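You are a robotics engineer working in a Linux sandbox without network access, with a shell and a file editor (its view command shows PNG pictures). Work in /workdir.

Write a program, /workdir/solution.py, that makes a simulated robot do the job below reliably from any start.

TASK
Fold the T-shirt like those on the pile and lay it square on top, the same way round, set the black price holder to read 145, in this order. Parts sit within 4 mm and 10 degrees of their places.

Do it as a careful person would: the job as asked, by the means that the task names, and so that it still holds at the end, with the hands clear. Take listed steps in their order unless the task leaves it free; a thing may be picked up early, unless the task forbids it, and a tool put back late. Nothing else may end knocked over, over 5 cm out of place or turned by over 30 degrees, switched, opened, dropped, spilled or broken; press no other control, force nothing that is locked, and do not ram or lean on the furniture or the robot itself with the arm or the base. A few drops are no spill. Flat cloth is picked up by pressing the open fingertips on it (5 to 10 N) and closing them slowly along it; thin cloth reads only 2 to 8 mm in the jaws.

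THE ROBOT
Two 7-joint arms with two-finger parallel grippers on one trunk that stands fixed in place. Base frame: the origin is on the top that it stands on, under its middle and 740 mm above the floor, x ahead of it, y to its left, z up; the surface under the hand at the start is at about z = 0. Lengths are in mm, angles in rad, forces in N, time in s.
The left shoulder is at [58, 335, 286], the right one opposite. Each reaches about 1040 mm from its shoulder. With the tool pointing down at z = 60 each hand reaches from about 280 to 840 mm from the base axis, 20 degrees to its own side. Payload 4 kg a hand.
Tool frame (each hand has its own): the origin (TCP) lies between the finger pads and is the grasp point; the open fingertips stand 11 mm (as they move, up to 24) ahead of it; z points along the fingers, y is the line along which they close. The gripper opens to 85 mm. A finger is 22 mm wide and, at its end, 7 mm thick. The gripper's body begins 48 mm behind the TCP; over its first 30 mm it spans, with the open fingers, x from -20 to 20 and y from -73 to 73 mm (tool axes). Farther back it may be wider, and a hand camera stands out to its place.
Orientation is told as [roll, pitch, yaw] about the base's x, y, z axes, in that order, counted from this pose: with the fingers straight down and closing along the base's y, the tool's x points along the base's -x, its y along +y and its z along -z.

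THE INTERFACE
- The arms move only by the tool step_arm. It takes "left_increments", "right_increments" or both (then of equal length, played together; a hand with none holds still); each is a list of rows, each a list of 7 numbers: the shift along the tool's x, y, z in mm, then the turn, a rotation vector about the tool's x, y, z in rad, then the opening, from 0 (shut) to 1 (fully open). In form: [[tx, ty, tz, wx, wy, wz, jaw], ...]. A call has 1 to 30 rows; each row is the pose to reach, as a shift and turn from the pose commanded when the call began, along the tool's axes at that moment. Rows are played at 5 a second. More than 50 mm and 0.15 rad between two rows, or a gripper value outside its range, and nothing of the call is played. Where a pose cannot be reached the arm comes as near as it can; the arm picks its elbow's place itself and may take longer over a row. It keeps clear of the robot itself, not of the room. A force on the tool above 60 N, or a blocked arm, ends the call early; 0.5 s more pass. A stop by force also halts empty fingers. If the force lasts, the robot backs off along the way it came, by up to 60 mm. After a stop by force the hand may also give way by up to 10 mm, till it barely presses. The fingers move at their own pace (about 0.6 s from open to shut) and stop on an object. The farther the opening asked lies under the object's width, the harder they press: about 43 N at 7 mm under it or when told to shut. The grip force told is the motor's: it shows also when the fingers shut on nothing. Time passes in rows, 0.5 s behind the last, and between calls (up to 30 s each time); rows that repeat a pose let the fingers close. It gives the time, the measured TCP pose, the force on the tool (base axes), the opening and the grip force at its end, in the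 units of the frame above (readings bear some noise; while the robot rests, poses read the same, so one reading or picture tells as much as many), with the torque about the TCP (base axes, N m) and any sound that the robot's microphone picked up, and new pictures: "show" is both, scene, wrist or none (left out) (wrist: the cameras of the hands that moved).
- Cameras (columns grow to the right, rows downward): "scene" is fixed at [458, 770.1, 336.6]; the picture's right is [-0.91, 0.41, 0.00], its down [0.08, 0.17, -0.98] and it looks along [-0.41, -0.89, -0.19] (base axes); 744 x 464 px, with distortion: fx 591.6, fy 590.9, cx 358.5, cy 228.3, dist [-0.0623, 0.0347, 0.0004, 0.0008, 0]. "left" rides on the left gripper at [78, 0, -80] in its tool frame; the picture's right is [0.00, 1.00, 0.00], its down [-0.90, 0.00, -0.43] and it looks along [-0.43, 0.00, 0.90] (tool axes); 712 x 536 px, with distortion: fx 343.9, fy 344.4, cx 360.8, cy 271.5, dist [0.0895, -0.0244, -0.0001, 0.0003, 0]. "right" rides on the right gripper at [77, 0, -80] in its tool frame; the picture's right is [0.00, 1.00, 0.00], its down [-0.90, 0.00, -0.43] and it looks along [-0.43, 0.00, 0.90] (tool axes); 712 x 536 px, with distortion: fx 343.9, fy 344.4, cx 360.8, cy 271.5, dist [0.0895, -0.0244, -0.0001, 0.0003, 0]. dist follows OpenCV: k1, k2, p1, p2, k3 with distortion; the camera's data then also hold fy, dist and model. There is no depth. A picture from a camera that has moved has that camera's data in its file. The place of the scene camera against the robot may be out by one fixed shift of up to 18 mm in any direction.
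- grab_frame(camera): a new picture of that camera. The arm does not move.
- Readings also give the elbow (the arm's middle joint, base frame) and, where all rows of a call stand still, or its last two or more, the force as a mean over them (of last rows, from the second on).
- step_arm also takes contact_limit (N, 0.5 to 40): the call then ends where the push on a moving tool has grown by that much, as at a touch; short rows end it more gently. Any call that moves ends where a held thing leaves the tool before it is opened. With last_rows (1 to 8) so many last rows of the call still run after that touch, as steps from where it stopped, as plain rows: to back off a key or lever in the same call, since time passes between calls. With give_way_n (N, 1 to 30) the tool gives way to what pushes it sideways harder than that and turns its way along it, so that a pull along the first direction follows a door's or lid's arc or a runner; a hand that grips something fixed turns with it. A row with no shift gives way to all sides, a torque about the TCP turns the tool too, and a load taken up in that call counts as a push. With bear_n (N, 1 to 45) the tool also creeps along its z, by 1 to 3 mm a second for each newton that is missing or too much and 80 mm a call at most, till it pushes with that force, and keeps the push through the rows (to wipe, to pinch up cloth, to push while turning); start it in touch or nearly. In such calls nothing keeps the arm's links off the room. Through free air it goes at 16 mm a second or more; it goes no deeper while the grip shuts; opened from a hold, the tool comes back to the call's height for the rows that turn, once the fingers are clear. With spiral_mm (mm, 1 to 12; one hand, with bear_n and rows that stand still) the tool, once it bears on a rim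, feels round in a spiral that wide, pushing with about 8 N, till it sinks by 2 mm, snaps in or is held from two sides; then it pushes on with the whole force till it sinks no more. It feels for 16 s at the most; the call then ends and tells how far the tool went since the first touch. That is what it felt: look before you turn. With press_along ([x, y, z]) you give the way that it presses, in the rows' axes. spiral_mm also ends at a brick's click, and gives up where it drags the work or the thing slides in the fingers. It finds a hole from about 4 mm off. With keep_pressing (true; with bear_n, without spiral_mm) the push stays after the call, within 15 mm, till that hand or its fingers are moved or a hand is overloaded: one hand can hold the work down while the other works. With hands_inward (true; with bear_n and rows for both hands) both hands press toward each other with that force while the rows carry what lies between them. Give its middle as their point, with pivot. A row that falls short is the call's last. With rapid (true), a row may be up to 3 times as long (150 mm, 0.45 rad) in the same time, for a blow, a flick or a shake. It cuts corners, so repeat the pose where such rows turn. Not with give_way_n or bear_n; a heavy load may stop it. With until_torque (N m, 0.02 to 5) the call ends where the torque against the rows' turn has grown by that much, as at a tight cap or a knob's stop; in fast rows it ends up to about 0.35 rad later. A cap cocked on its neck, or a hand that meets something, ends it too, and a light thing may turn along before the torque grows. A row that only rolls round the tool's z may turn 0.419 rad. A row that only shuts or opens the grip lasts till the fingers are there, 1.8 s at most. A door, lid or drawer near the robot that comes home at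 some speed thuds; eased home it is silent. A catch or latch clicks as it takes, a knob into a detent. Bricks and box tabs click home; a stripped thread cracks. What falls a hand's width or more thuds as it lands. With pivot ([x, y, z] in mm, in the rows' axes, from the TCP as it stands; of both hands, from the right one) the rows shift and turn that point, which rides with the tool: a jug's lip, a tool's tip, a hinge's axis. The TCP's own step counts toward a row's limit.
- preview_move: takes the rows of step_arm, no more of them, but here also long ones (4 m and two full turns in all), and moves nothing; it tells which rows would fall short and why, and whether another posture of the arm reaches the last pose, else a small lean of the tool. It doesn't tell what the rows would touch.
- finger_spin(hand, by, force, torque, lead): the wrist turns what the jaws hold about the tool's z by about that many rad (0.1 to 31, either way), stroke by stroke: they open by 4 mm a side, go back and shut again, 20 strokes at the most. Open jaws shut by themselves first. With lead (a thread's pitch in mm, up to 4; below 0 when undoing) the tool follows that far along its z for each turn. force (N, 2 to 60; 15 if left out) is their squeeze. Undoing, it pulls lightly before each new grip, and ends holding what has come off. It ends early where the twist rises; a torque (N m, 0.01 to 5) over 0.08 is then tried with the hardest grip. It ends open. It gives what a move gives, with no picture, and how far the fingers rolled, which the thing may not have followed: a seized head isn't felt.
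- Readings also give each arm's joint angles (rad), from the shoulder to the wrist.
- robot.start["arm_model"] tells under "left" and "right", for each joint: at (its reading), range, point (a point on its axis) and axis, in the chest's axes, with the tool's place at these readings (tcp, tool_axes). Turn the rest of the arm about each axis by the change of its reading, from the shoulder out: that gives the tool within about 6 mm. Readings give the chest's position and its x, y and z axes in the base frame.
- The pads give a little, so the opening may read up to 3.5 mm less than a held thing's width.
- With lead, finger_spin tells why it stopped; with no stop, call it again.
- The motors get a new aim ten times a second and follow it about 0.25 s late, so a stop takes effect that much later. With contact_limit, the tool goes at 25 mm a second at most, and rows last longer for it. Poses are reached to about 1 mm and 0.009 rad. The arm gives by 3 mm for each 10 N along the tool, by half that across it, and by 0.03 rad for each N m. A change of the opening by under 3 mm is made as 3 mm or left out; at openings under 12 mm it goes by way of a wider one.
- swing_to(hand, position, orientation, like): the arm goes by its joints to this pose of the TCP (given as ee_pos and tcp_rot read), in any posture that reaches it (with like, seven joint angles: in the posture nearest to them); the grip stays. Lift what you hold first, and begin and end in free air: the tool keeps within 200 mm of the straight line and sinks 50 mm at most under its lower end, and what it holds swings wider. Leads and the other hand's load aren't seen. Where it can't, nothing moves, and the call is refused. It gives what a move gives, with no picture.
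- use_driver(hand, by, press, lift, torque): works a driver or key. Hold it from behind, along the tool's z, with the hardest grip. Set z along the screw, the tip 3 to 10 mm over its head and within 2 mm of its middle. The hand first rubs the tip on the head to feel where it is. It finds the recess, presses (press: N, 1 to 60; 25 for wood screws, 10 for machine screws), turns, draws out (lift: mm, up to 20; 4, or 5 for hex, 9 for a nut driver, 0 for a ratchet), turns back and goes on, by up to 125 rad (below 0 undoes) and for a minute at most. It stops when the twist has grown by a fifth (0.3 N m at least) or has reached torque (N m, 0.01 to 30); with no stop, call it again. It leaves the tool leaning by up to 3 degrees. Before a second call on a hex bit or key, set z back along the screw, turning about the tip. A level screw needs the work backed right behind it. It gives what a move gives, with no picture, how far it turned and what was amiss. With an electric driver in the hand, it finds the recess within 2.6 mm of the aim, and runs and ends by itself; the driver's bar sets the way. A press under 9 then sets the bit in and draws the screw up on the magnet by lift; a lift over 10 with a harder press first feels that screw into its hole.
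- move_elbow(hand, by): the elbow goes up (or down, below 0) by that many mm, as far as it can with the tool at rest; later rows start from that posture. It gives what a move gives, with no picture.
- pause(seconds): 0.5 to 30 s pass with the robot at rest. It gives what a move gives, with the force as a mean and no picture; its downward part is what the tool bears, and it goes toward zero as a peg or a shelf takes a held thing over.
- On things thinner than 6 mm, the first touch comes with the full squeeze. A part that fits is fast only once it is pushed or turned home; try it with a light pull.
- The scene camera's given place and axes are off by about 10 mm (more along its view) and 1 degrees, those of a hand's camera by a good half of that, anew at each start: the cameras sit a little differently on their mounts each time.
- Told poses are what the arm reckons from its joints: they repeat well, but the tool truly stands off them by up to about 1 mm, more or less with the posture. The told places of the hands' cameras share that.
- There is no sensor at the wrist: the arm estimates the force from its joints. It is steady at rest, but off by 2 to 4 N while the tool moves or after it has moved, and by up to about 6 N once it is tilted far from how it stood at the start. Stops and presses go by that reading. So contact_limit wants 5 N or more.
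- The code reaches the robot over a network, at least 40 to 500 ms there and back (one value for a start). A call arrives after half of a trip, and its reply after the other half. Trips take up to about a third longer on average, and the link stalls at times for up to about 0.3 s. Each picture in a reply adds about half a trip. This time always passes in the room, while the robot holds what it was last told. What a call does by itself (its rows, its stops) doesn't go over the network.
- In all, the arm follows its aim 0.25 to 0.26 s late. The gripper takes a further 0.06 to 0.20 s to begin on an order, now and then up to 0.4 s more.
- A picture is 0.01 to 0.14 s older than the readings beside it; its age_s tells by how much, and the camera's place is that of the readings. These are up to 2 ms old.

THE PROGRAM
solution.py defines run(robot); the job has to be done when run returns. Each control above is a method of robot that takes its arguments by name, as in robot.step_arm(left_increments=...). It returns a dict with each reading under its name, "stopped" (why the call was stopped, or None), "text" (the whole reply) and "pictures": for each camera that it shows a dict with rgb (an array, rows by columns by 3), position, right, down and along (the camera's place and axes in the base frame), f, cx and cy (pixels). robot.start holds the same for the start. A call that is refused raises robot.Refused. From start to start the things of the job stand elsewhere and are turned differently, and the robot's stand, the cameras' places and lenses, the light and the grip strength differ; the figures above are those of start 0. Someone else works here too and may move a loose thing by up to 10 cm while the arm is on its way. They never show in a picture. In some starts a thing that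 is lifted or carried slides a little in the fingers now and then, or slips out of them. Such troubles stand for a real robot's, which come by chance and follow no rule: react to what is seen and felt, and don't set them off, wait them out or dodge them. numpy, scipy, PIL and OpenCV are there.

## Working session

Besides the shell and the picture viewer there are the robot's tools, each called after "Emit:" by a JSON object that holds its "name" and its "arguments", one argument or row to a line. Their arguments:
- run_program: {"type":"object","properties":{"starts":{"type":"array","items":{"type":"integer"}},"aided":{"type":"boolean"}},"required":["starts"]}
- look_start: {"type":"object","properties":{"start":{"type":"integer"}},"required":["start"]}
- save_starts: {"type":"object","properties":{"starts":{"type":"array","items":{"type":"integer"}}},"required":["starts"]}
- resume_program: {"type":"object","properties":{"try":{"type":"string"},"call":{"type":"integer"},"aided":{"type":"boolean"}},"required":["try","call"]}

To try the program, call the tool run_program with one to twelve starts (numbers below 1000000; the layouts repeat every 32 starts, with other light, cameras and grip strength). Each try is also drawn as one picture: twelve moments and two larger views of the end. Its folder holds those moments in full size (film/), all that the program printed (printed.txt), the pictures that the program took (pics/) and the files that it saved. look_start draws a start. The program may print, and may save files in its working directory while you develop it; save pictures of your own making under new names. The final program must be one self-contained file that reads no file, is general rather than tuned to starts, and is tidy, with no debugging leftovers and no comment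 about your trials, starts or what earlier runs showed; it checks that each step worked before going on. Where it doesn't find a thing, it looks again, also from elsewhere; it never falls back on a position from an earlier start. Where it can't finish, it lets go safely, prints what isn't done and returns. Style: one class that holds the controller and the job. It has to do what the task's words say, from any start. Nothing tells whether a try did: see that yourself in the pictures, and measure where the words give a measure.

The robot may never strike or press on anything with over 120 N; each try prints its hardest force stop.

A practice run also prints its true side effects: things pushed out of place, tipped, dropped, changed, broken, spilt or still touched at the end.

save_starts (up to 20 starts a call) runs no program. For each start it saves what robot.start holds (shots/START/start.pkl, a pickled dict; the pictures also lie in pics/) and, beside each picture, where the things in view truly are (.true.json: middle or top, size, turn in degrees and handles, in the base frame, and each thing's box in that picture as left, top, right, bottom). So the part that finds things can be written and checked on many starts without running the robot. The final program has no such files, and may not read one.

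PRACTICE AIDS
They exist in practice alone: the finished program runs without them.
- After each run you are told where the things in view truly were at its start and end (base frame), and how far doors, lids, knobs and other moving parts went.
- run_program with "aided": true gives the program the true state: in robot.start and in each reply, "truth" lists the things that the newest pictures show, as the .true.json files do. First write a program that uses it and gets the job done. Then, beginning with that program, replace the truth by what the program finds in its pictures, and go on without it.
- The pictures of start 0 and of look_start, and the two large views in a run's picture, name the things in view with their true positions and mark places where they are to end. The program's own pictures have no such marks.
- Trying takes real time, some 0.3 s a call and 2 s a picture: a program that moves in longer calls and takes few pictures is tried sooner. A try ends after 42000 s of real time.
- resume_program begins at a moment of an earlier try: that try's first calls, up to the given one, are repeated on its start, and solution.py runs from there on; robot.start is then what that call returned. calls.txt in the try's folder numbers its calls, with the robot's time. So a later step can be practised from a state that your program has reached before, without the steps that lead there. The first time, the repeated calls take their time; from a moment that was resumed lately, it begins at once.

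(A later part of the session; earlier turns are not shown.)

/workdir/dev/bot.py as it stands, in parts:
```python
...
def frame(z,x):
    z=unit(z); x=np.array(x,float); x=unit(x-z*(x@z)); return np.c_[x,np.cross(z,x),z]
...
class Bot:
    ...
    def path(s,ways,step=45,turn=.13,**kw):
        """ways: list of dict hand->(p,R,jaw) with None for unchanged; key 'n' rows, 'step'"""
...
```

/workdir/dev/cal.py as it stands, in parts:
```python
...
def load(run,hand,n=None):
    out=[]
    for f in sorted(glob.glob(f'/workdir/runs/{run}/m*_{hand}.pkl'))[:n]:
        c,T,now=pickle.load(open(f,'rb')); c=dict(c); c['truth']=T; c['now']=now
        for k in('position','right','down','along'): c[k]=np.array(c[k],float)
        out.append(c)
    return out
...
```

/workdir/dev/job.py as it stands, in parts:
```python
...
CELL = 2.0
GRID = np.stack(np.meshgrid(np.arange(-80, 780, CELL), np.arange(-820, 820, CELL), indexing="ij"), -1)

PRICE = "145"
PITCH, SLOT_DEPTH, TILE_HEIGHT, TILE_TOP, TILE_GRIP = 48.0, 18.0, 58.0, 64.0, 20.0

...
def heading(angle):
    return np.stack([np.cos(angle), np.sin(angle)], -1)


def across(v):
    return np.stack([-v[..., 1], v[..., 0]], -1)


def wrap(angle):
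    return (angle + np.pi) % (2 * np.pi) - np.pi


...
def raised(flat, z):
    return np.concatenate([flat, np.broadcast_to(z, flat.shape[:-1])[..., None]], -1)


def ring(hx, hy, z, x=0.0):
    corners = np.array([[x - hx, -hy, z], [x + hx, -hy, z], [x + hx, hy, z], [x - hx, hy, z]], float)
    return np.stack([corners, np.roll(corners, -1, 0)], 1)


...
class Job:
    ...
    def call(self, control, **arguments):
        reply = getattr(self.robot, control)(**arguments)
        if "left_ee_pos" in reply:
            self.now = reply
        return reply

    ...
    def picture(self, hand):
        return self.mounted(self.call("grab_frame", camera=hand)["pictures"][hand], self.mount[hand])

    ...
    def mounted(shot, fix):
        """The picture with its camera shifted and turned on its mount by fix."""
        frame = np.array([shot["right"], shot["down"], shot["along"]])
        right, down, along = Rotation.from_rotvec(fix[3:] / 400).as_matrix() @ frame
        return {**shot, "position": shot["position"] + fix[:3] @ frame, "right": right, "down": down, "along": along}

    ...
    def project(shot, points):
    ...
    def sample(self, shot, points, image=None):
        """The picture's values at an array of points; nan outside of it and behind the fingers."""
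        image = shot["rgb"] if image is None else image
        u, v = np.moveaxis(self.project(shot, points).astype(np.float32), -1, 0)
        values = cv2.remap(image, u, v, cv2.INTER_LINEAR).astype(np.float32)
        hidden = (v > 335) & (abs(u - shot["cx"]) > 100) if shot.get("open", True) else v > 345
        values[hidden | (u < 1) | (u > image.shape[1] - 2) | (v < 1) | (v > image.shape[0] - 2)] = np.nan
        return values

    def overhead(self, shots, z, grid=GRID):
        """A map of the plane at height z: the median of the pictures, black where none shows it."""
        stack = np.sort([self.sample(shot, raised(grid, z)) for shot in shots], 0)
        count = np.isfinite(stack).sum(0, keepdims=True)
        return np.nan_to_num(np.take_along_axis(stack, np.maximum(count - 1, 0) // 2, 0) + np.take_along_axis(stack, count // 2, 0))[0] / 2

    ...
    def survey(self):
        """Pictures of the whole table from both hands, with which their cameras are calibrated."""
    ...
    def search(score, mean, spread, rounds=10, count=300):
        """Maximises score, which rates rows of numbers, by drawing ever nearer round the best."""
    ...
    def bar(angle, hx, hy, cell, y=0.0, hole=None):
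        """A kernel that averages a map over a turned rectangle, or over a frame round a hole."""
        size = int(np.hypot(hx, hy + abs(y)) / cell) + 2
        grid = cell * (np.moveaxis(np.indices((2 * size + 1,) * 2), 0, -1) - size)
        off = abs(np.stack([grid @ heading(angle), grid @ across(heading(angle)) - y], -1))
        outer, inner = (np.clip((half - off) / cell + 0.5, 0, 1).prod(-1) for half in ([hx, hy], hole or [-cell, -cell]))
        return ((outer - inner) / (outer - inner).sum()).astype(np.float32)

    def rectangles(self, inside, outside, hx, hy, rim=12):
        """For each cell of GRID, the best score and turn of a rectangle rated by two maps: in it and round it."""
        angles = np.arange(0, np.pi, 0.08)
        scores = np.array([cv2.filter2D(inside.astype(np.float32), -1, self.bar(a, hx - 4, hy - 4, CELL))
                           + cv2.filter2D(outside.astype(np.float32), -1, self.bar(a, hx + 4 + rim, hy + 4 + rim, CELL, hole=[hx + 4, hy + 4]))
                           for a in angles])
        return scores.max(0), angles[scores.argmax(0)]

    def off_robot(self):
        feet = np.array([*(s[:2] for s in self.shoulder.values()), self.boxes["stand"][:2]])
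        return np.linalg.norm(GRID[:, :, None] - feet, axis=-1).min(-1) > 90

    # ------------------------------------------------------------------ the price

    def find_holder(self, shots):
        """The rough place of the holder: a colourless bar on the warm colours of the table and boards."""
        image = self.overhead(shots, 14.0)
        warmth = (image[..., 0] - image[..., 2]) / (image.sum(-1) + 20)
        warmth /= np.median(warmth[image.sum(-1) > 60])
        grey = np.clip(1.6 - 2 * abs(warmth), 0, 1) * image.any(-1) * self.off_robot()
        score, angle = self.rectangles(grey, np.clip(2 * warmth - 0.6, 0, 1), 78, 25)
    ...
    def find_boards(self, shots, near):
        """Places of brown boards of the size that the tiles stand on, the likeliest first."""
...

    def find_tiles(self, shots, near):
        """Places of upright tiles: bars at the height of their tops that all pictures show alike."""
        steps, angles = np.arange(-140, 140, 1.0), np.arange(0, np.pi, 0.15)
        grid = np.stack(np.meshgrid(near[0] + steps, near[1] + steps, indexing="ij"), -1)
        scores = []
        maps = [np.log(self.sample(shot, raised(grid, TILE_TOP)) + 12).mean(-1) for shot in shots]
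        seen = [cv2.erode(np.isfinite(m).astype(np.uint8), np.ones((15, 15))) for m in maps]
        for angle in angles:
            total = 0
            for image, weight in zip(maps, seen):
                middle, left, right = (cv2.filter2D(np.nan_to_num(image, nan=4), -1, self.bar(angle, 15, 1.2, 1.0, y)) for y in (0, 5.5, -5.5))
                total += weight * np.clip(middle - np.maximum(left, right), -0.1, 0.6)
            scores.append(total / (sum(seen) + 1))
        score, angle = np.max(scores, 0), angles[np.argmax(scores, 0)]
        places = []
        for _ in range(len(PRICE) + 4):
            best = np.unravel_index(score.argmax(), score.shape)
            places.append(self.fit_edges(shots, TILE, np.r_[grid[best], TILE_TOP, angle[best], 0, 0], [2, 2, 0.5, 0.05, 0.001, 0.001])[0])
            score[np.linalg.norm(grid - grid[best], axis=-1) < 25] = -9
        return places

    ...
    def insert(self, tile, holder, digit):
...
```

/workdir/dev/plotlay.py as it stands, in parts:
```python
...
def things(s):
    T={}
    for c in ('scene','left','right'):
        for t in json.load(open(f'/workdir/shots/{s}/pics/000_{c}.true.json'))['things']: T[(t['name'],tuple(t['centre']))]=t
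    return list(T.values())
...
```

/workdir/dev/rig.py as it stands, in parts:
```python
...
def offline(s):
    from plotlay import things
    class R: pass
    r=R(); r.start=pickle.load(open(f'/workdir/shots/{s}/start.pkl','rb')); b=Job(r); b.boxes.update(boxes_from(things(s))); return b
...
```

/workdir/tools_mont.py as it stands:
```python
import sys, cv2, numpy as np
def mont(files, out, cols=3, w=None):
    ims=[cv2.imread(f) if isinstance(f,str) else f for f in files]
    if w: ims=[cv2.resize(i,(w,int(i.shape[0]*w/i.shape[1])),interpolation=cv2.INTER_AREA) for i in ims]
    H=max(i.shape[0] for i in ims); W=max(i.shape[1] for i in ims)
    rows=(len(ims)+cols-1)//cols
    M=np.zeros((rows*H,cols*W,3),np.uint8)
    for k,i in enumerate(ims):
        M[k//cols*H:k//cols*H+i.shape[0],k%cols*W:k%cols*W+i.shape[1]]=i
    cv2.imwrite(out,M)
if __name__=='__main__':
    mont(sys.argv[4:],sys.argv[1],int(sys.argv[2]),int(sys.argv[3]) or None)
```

Emit:
{"name": "run_program", "arguments": {
  "starts": [1,3,13,19,21,24],
  "aided": true
}}

```text
start 1: the program ran to its end; ended at 109 s after 68 calls; force stops 0; side effects: none; picture: runs/030_start1/film.png
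truly, at the start (base frame, mm): blue t-shirt middle [322.0, -200.0, 35.0], its own corners (two of the hem, then the upper outer ends) [[366.0, -207.0, 1.0], [316.0, -227.0, 2.0], [206.0, -210.0, 1.0], [362.0, -142.0, 1.0]], the middle of its top edge [292.0, -199.0, 56.0], 18% lying open; price holder middle [264.0, -480.0, 19.0], turned -119.0 degrees; number tile middle [434.0, -516.0, 35.0], turned 76.0 degrees; number tile middle [366.0, -540.0, 35.0], turned 76.0 degrees; number tile middle [414.0, -594.0, 35.0], turned 76.0 degrees; number board middle [352.0, -536.0, 8.0], turned 76.0 degrees; folded t-shirt middle [328.0, 86.0, 58.0], turned 56.0 degrees; folded t-shirt middle [331.0, 84.0, 37.0], turned 57.0 degrees; facecloth middle [154.0, -730.0, 24.0], its own corners [[175.0, -798.0, 18.0], [119.0, -743.0, 3.0], [85.0, -780.0, 9.0], [270.0, -663.0, 13.0]], 21% lying open; shirt board middle [328.0, 88.0, 3.0], turned 56.0 degrees
truly, at the end (base frame, mm): blue t-shirt middle [322.0, -200.0, 35.0], its own corners (two of the hem, then the upper outer ends) [[366.0, -207.0, 1.0], [316.0, -227.0, 2.0], [206.0, -210.0, 1.0], [362.0, -142.0, 1.0]], the middle of its top edge [292.0, -199.0, 56.0], 18% lying open; price holder middle [263.0, -479.0, 19.0], turned -119.0 degrees; number tile middle [233.0, -519.0, 44.0], turned 61.0 degrees; number tile middle [256.0, -477.0, 46.0], turned 61.0 degrees; number tile middle [414.0, -594.0, 35.0], turned 76.0 degrees; number board middle [351.0, -537.0, 8.0], turned 76.0 degrees; facecloth middle [154.0, -730.0, 24.0], its own corners [[175.0, -798.0, 18.0], [119.0, -743.0, 3.0], [85.0, -780.0, 9.0], [270.0, -663.0, 13.0]], 21% lying open; brown duster middle [194.0, 347.0, 12.0], its own corners [[230.0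, 286.0, 3.0], [239.0, 303.0, 5.0], [258.0, 306.0, 3.0], [242.0, 292.0, 20.0]], 30% lying open; first lead board middle [-106.0, -530.0, 3.0], turned 90.0 degrees; green narrow plug middle [-127.0, -516.0, 12.0], turned 90.0 degrees; orange round plug middle [-129.0, -455.0, 12.0], turned 90.0 degrees

start 3: the program ran to its end; ended at 94 s after 54 calls; force stops 0; side effects: none; picture: runs/030_start3/film.png
truly, at the start (base frame, mm): blue t-shirt middle [204.0, -200.0, 35.0], its own corners (two of the hem, then the upper outer ends) [[248.0, -207.0, 1.0], [198.0, -227.0, 2.0], [88.0, -209.0, 1.0], [244.0, -142.0, 1.0]], the middle of its top edge [175.0, -199.0, 56.0], 18% lying open; price holder middle [239.0, 92.0, 17.0], turned 84.0 degrees; number tile middle [88.0, 109.0, 35.0], turned -83.0 degrees; number tile middle [143.0, 155.0, 35.0], turned -83.0 degrees; number tile middle [78.0, 188.0, 35.0], turned -83.0 degrees; facecloth middle [346.0, 330.0, 24.0], its own corners [[325.0, 398.0, 18.0], [381.0, 343.0, 3.0], [414.0, 380.0, 9.0], [230.0, 263.0, 13.0]], 21% lying open; blue narrow plug middle [627.0, 177.0, 12.0], turned -90.0 degrees; first lead board middle [606.0, 130.0, 3.0], turned -90.0 degrees; orange round plug middle [629.0, 55.0, 12.0], turned -90.0 degrees; green narrow plug middle [627.0, 116.0, 12.0], turned -90.0 degrees; number board middle [158.0, 157.0, 8.0], turned -83.0 degrees
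truly, at the end (base frame, mm): blue t-shirt middle [204.0, -200.0, 35.0], its own corners (two of the hem, then the upper outer ends) [[248.0, -207.0, 1.0], [198.0, -227.0, 2.0], [88.0, -209.0, 1.0], [244.0, -142.0, 1.0]], the middle of its top edge [175.0, -199.0, 56.0], 18% lying open; price holder middle [239.0, 92.0, 17.0], turned 84.0 degrees; number tile middle [88.0, 109.0, 35.0], turned -83.0 degrees; number tile middle [240.0, 91.0, 45.0], turned -97.0 degrees; number tile middle [78.0, 188.0, 35.0], turned -83.0 degrees; number board middle [158.0, 157.0, 8.0], turned -83.0 degrees; facecloth middle [346.0, 330.0, 24.0], its own corners [[325.0, 398.0, 18.0], [381.0, 343.0, 3.0], [414.0, 380.0, 9.0], [230.0, 263.0, 13.0]], 21% lying open; first lead board middle [606.0, 130.0, 3.0], turned -90.0 degrees; green narrow plug middle [627.0, 116.0, 12.0], turned -90.0 degrees

start 13: the program ran to its end; ended at 102 s after 53 calls; force stops 0; side effects: none; picture: runs/030_start13/film.png
truly, at the start (base frame, mm): blue t-shirt middle [300.0, -197.0, 32.0], its own corners (two of the hem, then the upper outer ends) [[304.0, -276.0, 1.0], [295.0, -204.0, 1.0], [398.0, -148.0, 1.0], [223.0, -252.0, 1.0]], the middle of its top edge [322.0, -113.0, 5.0], 20% lying open; price holder middle [375.0, -474.0, 17.0], turned 162.0 degrees; number tile middle [474.0, -526.0, 35.0], turned 92.0 degrees; number tile middle [415.0, -568.0, 35.0], turned 92.0 degrees; number tile middle [477.0, -605.0, 35.0], turned 92.0 degrees; facecloth middle [154.0, -730.0, 24.0], its own corners [[175.0, -798.0, 18.0], [119.0, -743.0, 3.0], [85.0, -780.0, 9.0], [270.0, -663.0, 13.0]], 21% lying open; folded t-shirt middle [328.0, 106.0, 58.0], turned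 88.0 degrees; folded t-shirt middle [332.0, 105.0, 37.0], turned 89.0 degrees; folded t-shirt middle [324.0, 112.0, 16.0], turned 87.0 degrees; shirt board middle [327.0, 107.0, 3.0], turned 88.0 degrees; number board middle [400.0, -568.0, 8.0], turned 92.0 degrees; blue narrow plug middle [-127.0, -577.0, 12.0], turned 90.0 degrees; first lead board middle [-106.0, -530.0, 3.0], turned 90.0 degrees
truly, at the end (base frame, mm): blue t-shirt middle [300.0, -197.0, 32.0], its own corners (two of the hem, then the upper outer ends) [[304.0, -276.0, 1.0], [295.0, -204.0, 1.0], [398.0, -148.0, 1.0], [223.0, -252.0, 1.0]], the middle of its top edge [322.0, -113.0, 5.0], 20% lying open; price holder middle [375.0, -474.0, 17.0], turned 162.0 degrees; number tile middle [474.0, -526.0, 35.0], turned 92.0 degrees; number tile middle [374.0, -471.0, 45.0], turned 162.0 degrees; number tile middle [477.0, -606.0, 35.0], turned 92.0 degrees; number board middle [400.0, -568.0, 8.0], turned 92.0 degrees; facecloth middle [154.0, -730.0, 24.0], its own corners [[175.0, -798.0, 18.0], [119.0, -743.0, 3.0], [85.0, -780.0, 9.0], [270.0, -663.0, 13.0]], 21% lying open; brown duster middle [194.0, 347.0, 12.0], its own corners [[230.0, 286.0, 3.0], [239.0, 303.0, 5.0], [258.0, 306.0, 3.0], [242.0, 292.0, 20.0]], 30% lying open

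start 19: the program ran to its end; ended at 121 s after 83 calls; force stops 0; side effects: none; picture: runs/030_start19/film.png
truly, at the start (base frame, mm): blue t-shirt middle [318.0, -203.0, 32.0], its own corners (two of the hem, then the upper outer ends) [[314.0, -124.0, 1.0], [323.0, -196.0, 1.0], [220.0, -252.0, 1.0], [395.0, -148.0, 1.0]], the middle of its top edge [296.0, -287.0, 5.0], 20% lying open; price holder middle [263.0, -605.0, 17.0], turned -160.0 degrees; number tile middle [427.0, -517.0, 35.0], turned 94.0 degrees; number tile middle [370.0, -561.0, 35.0], turned 94.0 degrees; number tile middle [433.0, -597.0, 35.0], turned 94.0 degrees; folded t-shirt middle [394.0, 60.0, 58.0], turned 98.0 degrees; number board middle [355.0, -562.0, 8.0], turned 94.0 degrees; folded t-shirt middle [398.0, 60.0, 37.0], turned 99.0 degrees; folded t-shirt middle [387.0, 58.0, 16.0], turned 98.0 degrees; shirt board middle [392.0, 62.0, 3.0], turned 98.0 degrees; facecloth middle [154.0, -730.0, 24.0], its own corners [[175.0, -798.0, 18.0], [119.0, -743.0, 3.0], [85.0, -780.0, 9.0], [270.0, -663.0, 13.0]], 21% lying open
truly, at the end (base frame, mm): blue t-shirt middle [318.0, -203.0, 32.0], its own corners (two of the hem, then the upper outer ends) [[314.0, -124.0, 1.0], [323.0, -196.0, 1.0], [220.0, -252.0, 1.0], [395.0, -148.0, 1.0]], the middle of its top edge [296.0, -287.0, 5.0], 20% lying open; price holder middle [263.0, -605.0, 17.0], turned -159.0 degrees; number tile middle [217.0, -622.0, 43.0], turned 20.0 degrees; number tile middle [261.0, -605.0, 45.0], turned 21.0 degrees; number tile middle [307.0, -587.0, 47.0], turned 20.0 degrees; number board middle [355.0, -562.0, 8.0], turned 94.0 degrees; facecloth middle [154.0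, -730.0, 24.0], its own corners [[175.0, -798.0, 18.0], [119.0, -743.0, 3.0], [85.0, -780.0, 9.0], [270.0, -663.0, 13.0]], 21% lying open; brown duster middle [194.0, 347.0, 12.0], its own corners [[230.0, 286.0, 3.0], [239.0, 303.0, 5.0], [258.0, 306.0, 3.0], [242.0, 292.0, 20.0]], 30% lying open; first lead board middle [-106.0, -530.0, 3.0], turned 90.0 degrees; blue narrow plug middle [-127.0, -577.0, 12.0], turned 90.0 degrees

start 21: the program ran to its end; ended at 132 s after 86 calls; force stops 0; side effects: none; picture: runs/030_start21/film.png
truly, at the start (base frame, mm): blue t-shirt middle [204.0, -200.0, 35.0], its own corners (two of the hem, then the upper outer ends) [[248.0, -207.0, 1.0], [198.0, -227.0, 2.0], [88.0, -209.0, 1.0], [244.0, -142.0, 1.0]], the middle of its top edge [175.0, -199.0, 56.0], 18% lying open; price holder middle [216.0, 141.0, 18.0], turned 139.0 degrees; number tile middle [65.0, 116.0, 35.0], turned -88.0 degrees; number tile middle [124.0, 157.0, 35.0], turned -88.0 degrees; number tile middle [63.0, 195.0, 35.0], turned -88.0 degrees; facecloth middle [346.0, 330.0, 24.0], its own corners [[325.0, 398.0, 18.0], [381.0, 343.0, 3.0], [414.0, 380.0, 9.0], [230.0, 263.0, 13.0]], 21% lying open; blue narrow plug middle [627.0, 177.0, 12.0], turned -90.0 degrees; orange round plug middle [629.0, 55.0, 12.0], turned -90.0 degrees; first lead board middle [606.0, 130.0, 3.0], turned -90.0 degrees; green narrow plug middle [627.0, 116.0, 12.0], turned -90.0 degrees; number board middle [139.0, 158.0, 8.0], turned -88.0 degrees
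truly, at the end (base frame, mm): blue t-shirt middle [204.0, -200.0, 35.0], its own corners (two of the hem, then the upper outer ends) [[248.0, -207.0, 1.0], [198.0, -227.0, 2.0], [88.0, -209.0, 1.0], [244.0, -142.0, 1.0]], the middle of its top edge [175.0, -199.0, 56.0], 18% lying open; price holder middle [218.0, 141.0, 18.0], turned 140.0 degrees; number tile middle [183.0, 172.0, 47.0], turned -40.0 degrees; number tile middle [222.0, 143.0, 46.0], turned -40.0 degrees; number tile middle [256.0, 110.0, 44.0], turned -40.0 degrees; number board middle [139.0, 158.0, 8.0], turned -88.0 degrees; facecloth middle [346.0, 330.0, 24.0], its own corners [[325.0, 398.0, 18.0], [381.0, 343.0, 3.0], [414.0, 380.0, 9.0], [230.0, 263.0, 13.0]], 21% lying open; first lead board middle [606.0, 130.0, 3.0], turned -90.0 degrees

start 24: the program ran to its end; ended at 105 s after 67 calls; force stops 0; side effects: none; picture: runs/030_start24/film.png
truly, at the start (base frame, mm): blue t-shirt middle [322.0, -200.0, 35.0], its own corners (two of the hem, then the upper outer ends) [[366.0, -207.0, 1.0], [316.0, -227.0, 2.0], [206.0, -210.0, 1.0], [362.0, -142.0, 1.0]], the middle of its top edge [292.0, -199.0, 56.0], 18% lying open; price holder middle [353.0, -479.0, 18.0], turned -100.0 degrees; number tile middle [452.0, -521.0, 35.0], turned 78.0 degrees; number tile middle [385.0, -548.0, 35.0], turned 78.0 degrees; number tile middle [436.0, -599.0, 35.0], turned 78.0 degrees; number board middle [371.0, -544.0, 8.0], turned 78.0 degrees; folded t-shirt middle [313.0, 90.0, 58.0], turned 85.0 degrees; folded t-shirt middle [317.0, 89.0, 37.0], turned 86.0 degrees; folded t-shirt middle [309.0, 99.0, 16.0], turned 84.0 degrees; facecloth middle [154.0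, -730.0, 24.0], its own corners [[175.0, -798.0, 18.0], [119.0, -743.0, 3.0], [85.0, -780.0, 9.0], [270.0, -663.0, 13.0]], 21% lying open; shirt board middle [312.0, 92.0, 3.0], turned 85.0 degrees
truly, at the end (base frame, mm): blue t-shirt middle [322.0, -200.0, 35.0], its own corners (two of the hem, then the upper outer ends) [[366.0, -207.0, 1.0], [316.0, -227.0, 2.0], [206.0, -210.0, 1.0], [362.0, -142.0, 1.0]], the middle of its top edge [292.0, -199.0, 56.0], 18% lying open; price holder middle [353.0, -479.0, 18.0], turned -100.0 degrees; number tile middle [345.0, -525.0, 47.0], turned 80.0 degrees; number tile middle [353.0, -478.0, 46.0], turned 80.0 degrees; number tile middle [435.0, -599.0, 35.0], turned 78.0 degrees; number board middle [371.0, -544.0, 8.0], turned 78.0 degrees; facecloth middle [154.0, -730.0, 24.0], its own corners [[175.0, -798.0, 18.0], [119.0, -743.0, 3.0], [85.0, -780.0, 9.0], [270.0, -663.0, 13.0]], 21% lying open; brown duster middle [194.0, 347.0, 12.0], its own corners [[230.0, 286.0, 3.0], [239.0, 303.0, 5.0], [258.0, 306.0, 3.0], [242.0, 292.0, 20.0]], 30% lying open
```

```bash
cd /workdir && grep -h -E "^(short|hold|holder|tiles)" runs/030_start*/log.txt | cut -c1-150; grep -A16 "^hold" runs/030_start19/log.txt | head -18 | cut -c1-200; cd dev; cat > t1.py <<'E'
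from rig import *
from plotlay import things
import sys,glob; sys.path.insert(0,'..')
from tools_mont import mont
def shots(run,b,mount,lo=10,hi=14):
    out=[]
    for f in sorted(glob.glob(f'../runs/{run}/m*_*.pkl'))[lo:hi]:
        out.append(b.mounted(pickle.load(open(f,'rb'))[0],mount[f.split('_')[-1][:-4]]))
    return out
if __name__=='__main__':
  ims=[]
  for s in (1,3,13,24):
    b=offline(s); S,m=pickle.load(open(f'../runs/030_start{s}/survey.pkl','rb')); C=shots(f'030_start{s}',b,m)
    ims+=[c['rgb'][:400,100:620,::-1] for c in C]
  mont(ims,'../view/a.jpg',4,440)
E
python t1.py
```

```text
tiles {'4': array([ 366.09, -540.19,   64.34,    1.33,    0.  ,   -0.  ]), '1': array([ 434.44, -516.36,   64.38,    1.33,    0.  ,   -0.  ])}
holder [ 261.5  -478.7    32.65    1.06   -0.01   -0.17] 0.6067895350477254
hold right -3.141592653589793 -0.4
short 4 [0.92 0.   9.37]
hold right -3.141592653589793 -0.30000000000000004
short 1 [ 0.14 -0.33  2.54]
tiles {'4': array([ 415.44, -567.33,   64.99,    1.6 ,    0.  ,   -0.  ])}
holder [ 374.79 -472.69   32.92    2.83    0.04    0.06] 0.6308106975490783
hold right -3.141592653589793 -1.1102230246251565e-16
short 4 [0.02 0.04 2.38]
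tiles {'4': array([ 370.55, -559.88,   64.5 ,    1.64,    0.  ,   -0.  ]), '5': array([ 433.54, -596.24,   62.92,    1.62,   -0.  ,   -0.  ]), '1': ar
holder [ 263.36 -603.87   31.87    0.36   -0.03   -0.01] 0.6005056442082322
hold right -3.141592653589793 -1.1102230246251565e-16
short 4 [-0.48 -0.14  2.67]
hold right -3.141592653589793 -1.1102230246251565e-16
short 5 [0.45 0.36 2.14]
hold right -3.141592653589793 -1.1102230246251565e-16
short 1 [-0.07 -0.36  2.17]
tiles {'4': array([124.74, 157.62,  64.93,   4.74,  -0.  ,   0.  ]), '1': array([ 66.03, 115.5 ,  64.84,   4.76,  -0.  ,  -0.  ]), '5': array([ 63.8 ,
holder [217.81 141.44  33.88   2.43  -0.04   0.02] 0.6233433473477056
hold right 3.141592653589793 -1.1102230246251565e-16
short 4 [0.01 0.39 1.87]
hold right 3.141592653589793 -0.10000000000000009
short 1 [ 0.62 -0.15  2.3 ]
hold right 3.141592653589793 0.19999999999999984
short 5 [-0.09  0.7   7.63]
tiles {'4': array([ 385.4 , -548.97,   65.11,    1.37,    0.  ,   -0.  ]), '1': array([ 452.45, -522.63,   65.34,    1.35,    0.  ,   -0.  ])}
holder [ 353.16 -479.32   33.76    1.4     0.03   -0.01] 0.6082970115014954
hold right -3.141592653589793 -1.1102230246251565e-16
short 4 [-0.05 -0.26  2.17]
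hold right -3.141592653589793 -1.1102230246251565e-16
short 1 [-0.11  0.15  2.43]
tiles {'4': array([142.26, 155.65,  63.86,   4.83,   0.  ,  -0.  ])}
holder [239.21  91.84  32.39   1.46  -0.05   0.01] 0.5992868801117497
hold right 3.141592653589793 -1.1102230246251565e-16
short 4 [-0.13  0.63  1.38]
holder [ 263.36 -603.87   31.87    0.36   -0.03   -0.01] 0.6005056442082322
hold right -3.141592653589793 -1.1102230246251565e-16
[36] step t=67.6 T=68 l[390,480,330][0.0,0.0,0.0]F[0,2,-1]g85.1 r[371,-561,114][-1.5,0.0,0.01]F[-1,-2,0]g25.3  
[37] swin t=70.2 T=69 r[371,-560,115][-1.5,-0.0,0.0]F[-3,0,0]g25.3  
[38] grab t=None T=70  right
[39] step t=71.3 T=71 r[370,-560,70][-1.5,-0.0,0.0]F[-2,-2,0]g25.3  
[40] step t=72.3 T=71 r[371,-560,44][-1.5,0.01,0.0]F[-2,-2,0]g25.3  
[41] step t=73.5 T=73 r[371,-560,45][-1.5,0.01,0.0]F[-2,-2,0]g6.0  
[42] step t=74.6 T=74 r[371,-560,65][-1.5,-0.0,0.0]F[-1,-1,-1]g6.0  
[43] step t=77.8 T=77 r[262,-604,126][-2.79,-0.03,0.01]F[0,-1,1]g6.0  
[44] grab t=None T=78  right
[45] step t=78.9 T=79 r[262,-604,78][-2.79,-0.04,0.01]F[-1,0,0]g6.0  
[46] step t=79.7 T=79 r[262,-603,74][-2.79,-0.04,0.01]F[-1,0,0]g6.0  
[47] grab t=None T=80  right
[48] step t=81.8 T=82 r[262,-604,55][-2.78,-0.03,0.01]F[-3,-1,1]g6.0 stopped in row 7 (right hand): the force on the tool changed by as much as was asked; the commanded pose now lies on the row's line
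short 4 [-0.48 -0.14  2.67]
[49] grab t=None T=83  right
[50] step t=82.9 T=84 r[262,-604,55][-2.78,-0.03,0.01]F[-3,-2,0]g20.7  
```

View /workdir/view/a.jpg

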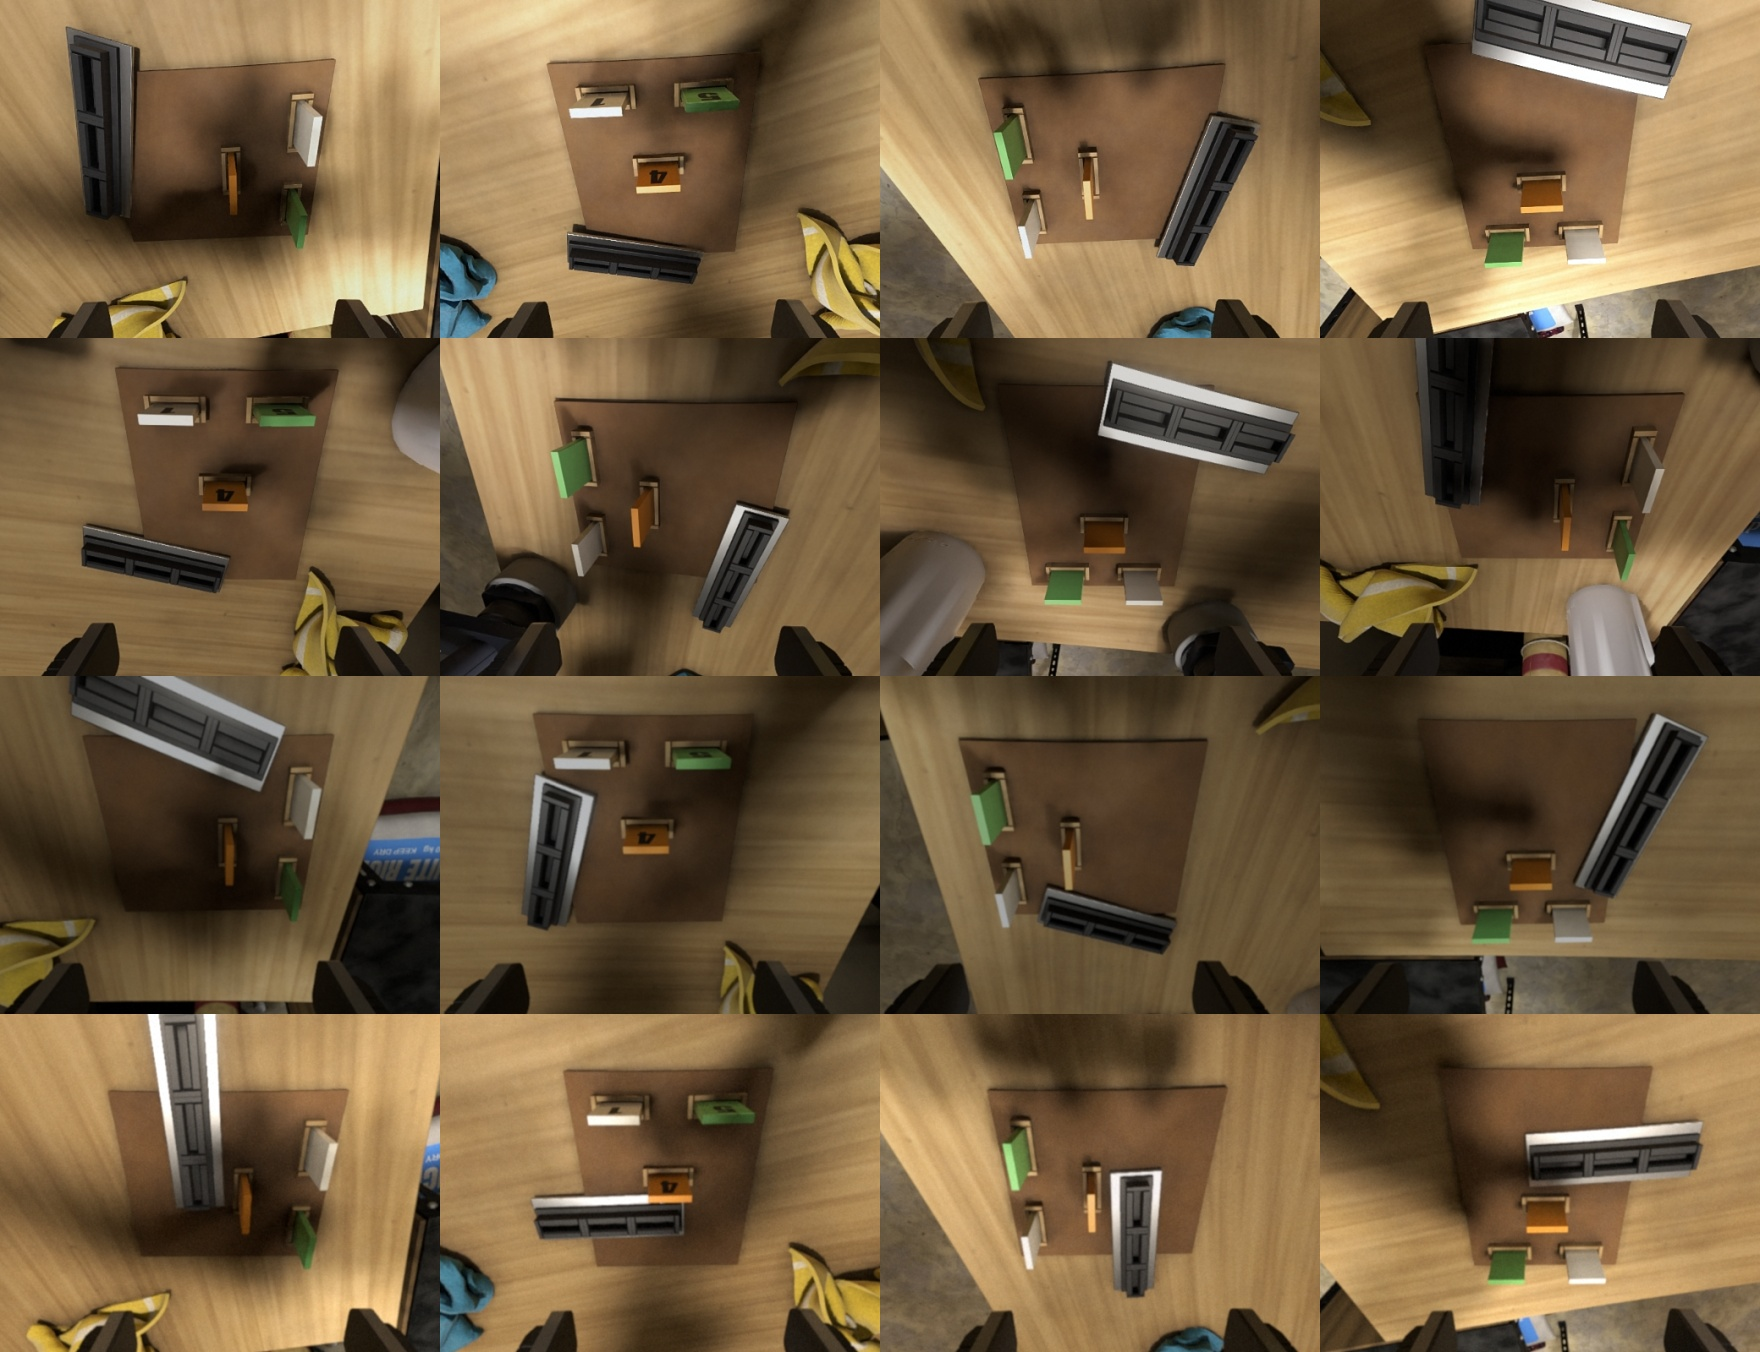

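```bash
cd /workdir/dev && python - <<'E'
s=open('job.py').read()
i=s.index("    def find_tiles"); j=s.index("        score, angle = np.max(scores, 0)")
s=s[:i]+'''    def find_tiles(self, shots, near):
        """Places of upright tiles: outlines at the height of their tops that all pictures show alike."""
        steps, angles = np.arange(-140, 140, 1.0), np.arange(0, np.pi, 0.13)
        grid = np.stack(np.meshgrid(near[0] + steps, near[1] + steps, indexing="ij"), -1)
        slopes = np.array([np.gradient(cv2.GaussianBlur(np.log(self.sample(shot, raised(grid, TILE_TOP)) + 12), (0, 0), 0.8), axis=(0, 1)) for shot in shots])
        seen, scores = np.isfinite(slopes).all((1, 4)).sum(0), []
        for angle in angles:
            total = 0
            for way, hx, hy, y, weight in ((angle + np.pi / 2, 0.5, 15, 3, 1.0), (angle, 0.5, 2, 18, 0.5)):
                step = np.nan_to_num(np.linalg.norm(np.tensordot(heading(way), slopes, (0, 1)), axis=-1))
                step = ((step / (step + 0.08)).sum(0) / (seen + 1)).astype(np.float32)
                total += weight * np.minimum(*(cv2.filter2D(step, -1, self.bar(way + np.pi / 2, hy, hx, 1.0, side)) for side in (y, -y)))
            scores.append(total)
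'''+s[j:]
s=s.replace("PITCH, SLOT_DEPTH, TILE_HEIGHT, TILE_TOP, TILE_GRIP = 48.0, 18.0,","PITCH, SLOT_DEPTH, TILE_HEIGHT, TILE_TOP, TILE_GRIP = 48.0, 16.0,")
open('job.py','w').write(s)
E
cat > t2.py <<'E'
from t1 import *
for s in (1,3,13,19,21,24):
    b=offline(s); S,m=pickle.load(open(f'../runs/030_start{s}/survey.pkl','rb')); C=shots(f'030_start{s}',b,m); T=things(s); t0=time.time()
    h,q=b.find_holder(S); B=b.find_boards(S,h)
    tl=np.array([t['centre'][:2] for t in T if t['name']=='number tile']).reshape(-1,2)
    print(s,end=' ')
    for p in b.find_tiles(C,B[0]):
        d=p[:2]-tl[np.linalg.norm(tl-p[:2],axis=1).argmin()]
        print(d.round(1) if abs(d).max()<9 else 'x',f'{p[2]:.1f}',end=' | ')
    print(round(time.time()-t0,1))
b=offline(19); C=shots('030_start19',b,m,18,40)
mont([c['rgb'][...,::-1] for c in C[4:]][:6],'../view/a.jpg',3,600)
E
python t2.py
```

```text
1 [ 0.1 -0.2] 64.3 | [ 0.4 -0.4] 64.4 | [ 0.1 -0.3] 64.5 | x 62.3 | x 60.8 | x 60.6 | x 64.8 | 5.8
3 [-0.9 -0.3] 63.9 | [-0.7  0.7] 63.9 | [-0.4  0.8] 63.5 | x 61.7 | x 63.7 | x 60.5 | x 61.6 | 5.7
13 [0.4 0.7] 65.0 | [-0.1  0.9] 64.8 | [-0.1 -0.2] 64.5 | x 61.0 | x 62.8 | x 61.9 | x 63.4 | 5.7
19 [0.6 1.1] 64.5 | [0.6 0.8] 62.9 | [1.  1.3] 64.5 | x 63.5 | x 64.9 | x 66.0 | x 62.0 | 5.7
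21 [0.7 0.6] 64.9 | [ 1.  -0.5] 64.8 | [0.8 0.7] 65.0 | x 61.0 | x 61.7 | x 61.7 | x 61.2 | 5.9
24 [ 0.4 -1. ] 65.1 | [ 0.5 -1.6] 65.3 | [-0.7 -1.9] 65.1 | x 60.7 | x 61.6 | x 62.5 | x 64.3 | 5.8
```

View /workdir/view/a.jpg

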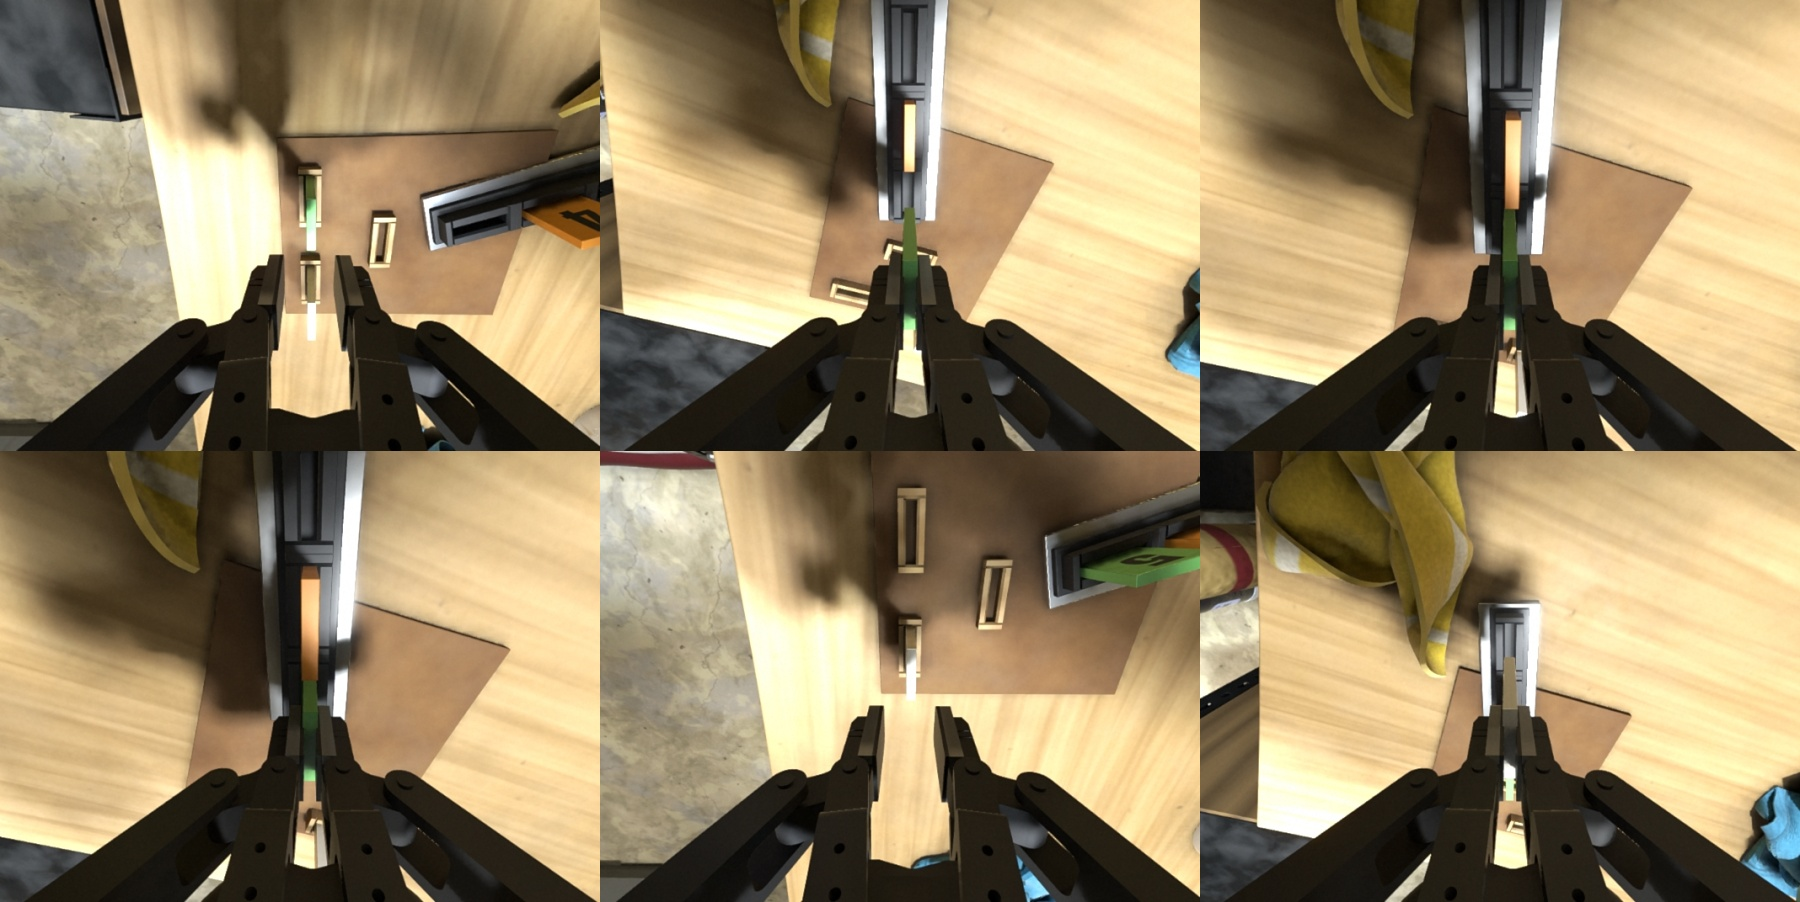

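```bash
cd /workdir/dev
python - <<'E'
s=open('job.py').read()
s=s.replace('''        return self.mounted(self.call("grab_frame", camera=hand)["pictures"][hand], self.mount[hand])''','''        shot = self.call("grab_frame", camera=hand)["pictures"][hand]
        return {**self.mounted(shot, self.mount[hand]), "open": self.jaw[hand] > 0.9}''')
s=s.replace('''else v > 345''','''else v > 295''')
s=s.replace('''PRICE = "145"''','''# Half of the flat shirt's outline, from the middle of its hem; half the sides of a folded one, and the pile's top.
HALF_SHIRT = np.array([[0, 153], [250, 153], [260, 190], [340, 235], [385, 135], [408, 65], [392, 0]], float)
SHIRT = np.r_[HALF_SHIRT, HALF_SHIRT[-2::-1] * [1, -1]]
FOLDED, PILE_TOP = np.array([114.5, 94.5]), 66.0

PRICE = "145"''')
s=s.replace('''def ring(''','''def placed(points, place):
    """Flat points of a thing at [x, y, turn], in the base frame."""
    points = np.asarray(points, float)
    return place[:2] + points[..., :1] * heading(place[2]) + points[..., 1:2] * across(heading(place[2]))


def local(points, place):
    off = np.asarray(points, float)[..., :2] - place[:2]
    return np.stack([off @ heading(place[2]), off @ across(heading(place[2]))], -1)


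def is_blue(rgb):
    r, g, b = np.moveaxis(rgb.astype(np.float32), -1, 0)
    return (b > 1.25 * r + 4) & (g > 1.15 * r + 2) & (b < 1.75 * g + 4) & (g < 1.3 * b)


def patches(mask, least):
    """The mask's patches of at least so many square mm, filled, the largest first."""
    outlines = cv2.findContours(cv2.morphologyEx(mask.astype(np.uint8), cv2.MORPH_OPEN, np.ones((3, 3))), cv2.RETR_EXTERNAL, cv2.CHAIN_APPROX_NONE)[0]
    outlines = sorted((o for o in outlines if cv2.contourArea(o) * CELL ** 2 > least), key=cv2.contourArea, reverse=True)
    return [cv2.drawContours(np.zeros(mask.shape, np.uint8), [o], 0, 1, -1) > 0 for o in outlines]


def ring(''')
i=s.index("    # ------------------------------------------------------------------ the price")
s=s[:i]+'''    # ------------------------------------------------------------------ seeing the shirts

    def find_pile(self, shots):
        """The place of the pile, turned toward the collar, which lies away from the print; and how well it fits."""
        blue = is_blue(self.overhead(shots, PILE_TOP))
        filled = sum(patches(cv2.morphologyEx(blue.astype(np.uint8), cv2.MORPH_CLOSE, np.ones((7, 7))), 5000), np.zeros(blue.shape))
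        score, angle = self.rectangles(filled, -filled, *FOLDED)
        best = np.unravel_index(score.argmax(), score.shape)
        near = np.linalg.norm(GRID - GRID[best], axis=-1) < 190
        points, inside = GRID[near][::3], 2 * filled[near][::3] - 1

        def overlap(places):
            return np.array([np.clip((FOLDED - abs(local(points, p))).min(-1) / 6 + 0.5, 0, 1) @ inside for p in places])

        place = self.search(overlap, np.r_[GRID[best], angle[best]], [3, 3, 0.04], 5, 60)[0]
        within = local(GRID, place)
        if within[~blue & (abs(within) < FOLDED - 14).all(-1), 0].sum() > 0:
            place[2] += np.pi
        return np.r_[place[:2], wrap(place[2])], score[best]

    def find_edge(self, shots, y):
        """The x at which the table ends ahead of the robot, near this y."""
        strip = self.overhead(shots, 0.0)[:, abs(GRID[0, :, 1] - y) < 130]
        tint = np.log((strip[..., 0] + 8) / (strip[..., 2] + 8))
        wood = np.median(tint[(GRID[:, 0, 0] > 130) & (GRID[:, 0, 0] < 500)][tint[(GRID[:, 0, 0] > 130) & (GRID[:, 0, 0] < 500)] > 0])
        like = (abs(tint - wood) < 0.3 * wood) | is_blue(strip)
        return GRID[np.cumsum((like.mean(1) - 0.5) * (GRID[:, 0, 0] > 200)).argmax(), 0, 0]

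    def find_shirt(self, shots):
        """The cells of GRID that the loose shirt covers in all pictures, and their colours."""
        x, y, turn, hx, hy, top = self.boxes["pile"]
        corners = placed(ring(hx - 6, hy - 6, 0)[:, 0], np.array([x, y, turn]))
        votes, views = [], []
        for shot in shots:
            hull = cv2.convexHull(self.project(shot, raised(corners, top)).astype(np.int32))
            image = np.dstack([shot["rgb"], cv2.fillConvexPoly(np.zeros(shot["rgb"].shape[:2], np.uint8), hull, 255)])
            view = self.sample(shot, raised(GRID, 6.0), image)
            view[view[..., 3] > 0] = np.nan
            views.append(view[..., :3])
            votes.append(np.where(np.isnan(view[..., 0]), 0, 2 * is_blue(view[..., :3]) - 1))
        mask = (np.sum(votes, 0) > 0) & ((abs(local(GRID, np.array([x, y, turn]))) - [hx, hy]).max(-1) > -10)
        found = patches(cv2.morphologyEx(mask.astype(np.uint8), cv2.MORPH_CLOSE, np.ones((3, 3))), 2500)
        return (found[0] if found else mask & False), np.array(views)

    def choose_lane(self, y):
        """The y, near the given one, at which the flat shirt keeps clearest of the other things."""
        outline = np.concatenate([np.linspace(a, b, 6) for a, b in zip(SHIRT, SHIRT[1:])] + [[[x, y] for x in (380, 420) for y in (-235, 235)]])
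        options = y + np.arange(-120, 121, 5)
        points = outline + np.c_[np.full(len(options), self.hem_x), options][:, None]
        gaps = np.min([(abs(local(points, np.array(box[:3]))) - box[3:5]).max(-1) for box in self.boxes.values()], 0)
        return options[np.exp(-gaps / 20).sum(1).argmin()]

'''+s[i:]
open('job.py','w').write(s)
E
cat > t2.py <<'E'
from t1 import *
D={s:v[0] for s,v in pickle.load(open('var/D.pkl','rb')).items()}
for s in (3,13,19,21,24): D[s]=pickle.load(open(f'../runs/030_start{s}/survey.pkl','rb'))[0]
ims=[]
for s,S in D.items():
    b=offline(s); T=things(s); t0=time.time()
    p,q=b.find_pile(S); tp=[t for t in T if t['name']=='folded t-shirt' and t['centre'][2]>50]
    b.boxes['pile']=(*p,125,105,70)
    m,v=b.find_shirt(S); c=GRID[m].mean(0); e=b.find_edge(S,c[1]); b.hem_x=150; y=b.choose_lane(c[1])
    print(s,f'{q:.2f}',p[:2].round(),round(np.degrees(p[2])),(tp[0]['centre'][:2],tp[0]['yaw']+90) if tp else '',c.round(),m.sum()*4,e,y,round(time.time()-t0,1))
E
python t2.py
```

```text
0 0.87 [ 219. -551.] -12  [ 191. -206.] 25200 746.0 -186.39015873015873 2.4
1 0.87 [329.  86.] 148 ([328.0, 86.0], 146.0) [ 313. -199.] 27072 558.0 -234.24970449172577 2.3
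2 0.88 [289.  87.] -156 ([289.0, 84.0], 202.0) [ 298. -193.] 25076 558.0 -217.61477109586855 2.4
4 0.87 [303.  64.] 168 ([297.0, 65.0], 167.0) [ 312. -195.] 28268 560.0 -245.21465968586386 2.5
5 0.88 [380.  83.] 155 ([375.0, 84.0], 154.0) [ 312. -198.] 28384 558.0 -242.8903607666291 2.2
6 0.87 [338. 128.] 154 ([334.0, 128.0], 153.0) [ 306. -193.] 29308 560.0 -238.44588508257132 2.2
7 0.87 [355.  96.] -164 ([355.0, 95.0], 191.0) [ 299. -194.] 24264 560.0 -233.9030662710188 2.2
8 0.88 [359.  63.] 167 ([358.0, 62.0], 166.0) [ 314. -201.] 28600 560.0 -265.8875524475525 2.2
9 0.87 [385.  66.] -161 ([383.0, 67.0], 198.0) [ 304. -194.] 29244 560.0 -249.4803720421283 2.3
10 0.87 [306. 138.] 170 ([301.0, 140.0], 169.0) [ 300. -193.] 25280 558.0 -202.70886075949366 2.2
11 0.87 [380.  72.] -169 ([378.0, 68.0], 189.0) [ 299. -193.] 24864 560.0 -257.6081081081081 2.1
12 0.89 [316.  70.] 163 ([313.0, 69.0], 163.0) [ 299. -194.] 25076 558.0 -248.6063167969373 2.1
3 0.87 [ 149. -538.] -20  [ 189. -199.] 27296 746.0 -214.2297772567409 2.0
13 0.87 [331. 105.] -178 ([328.0, 106.0], 178.0) [ 304. -195.] 28676 558.0 -224.9474124703585 2.1
19 0.88 [396.  60.] -171 ([394.0, 60.0], 188.0) [ 314. -199.] 29200 560.0 -273.61068493150685 2.0
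21 0.90 [ 131. -542.] -10  [ 191. -203.] 26948 746.0 -187.52605017069914 2.1
24 0.87 [318.  91.] 176 ([313.0, 90.0], 175.0) [ 314. -201.] 26352 560.0 -226.49635701275045 2.0
```

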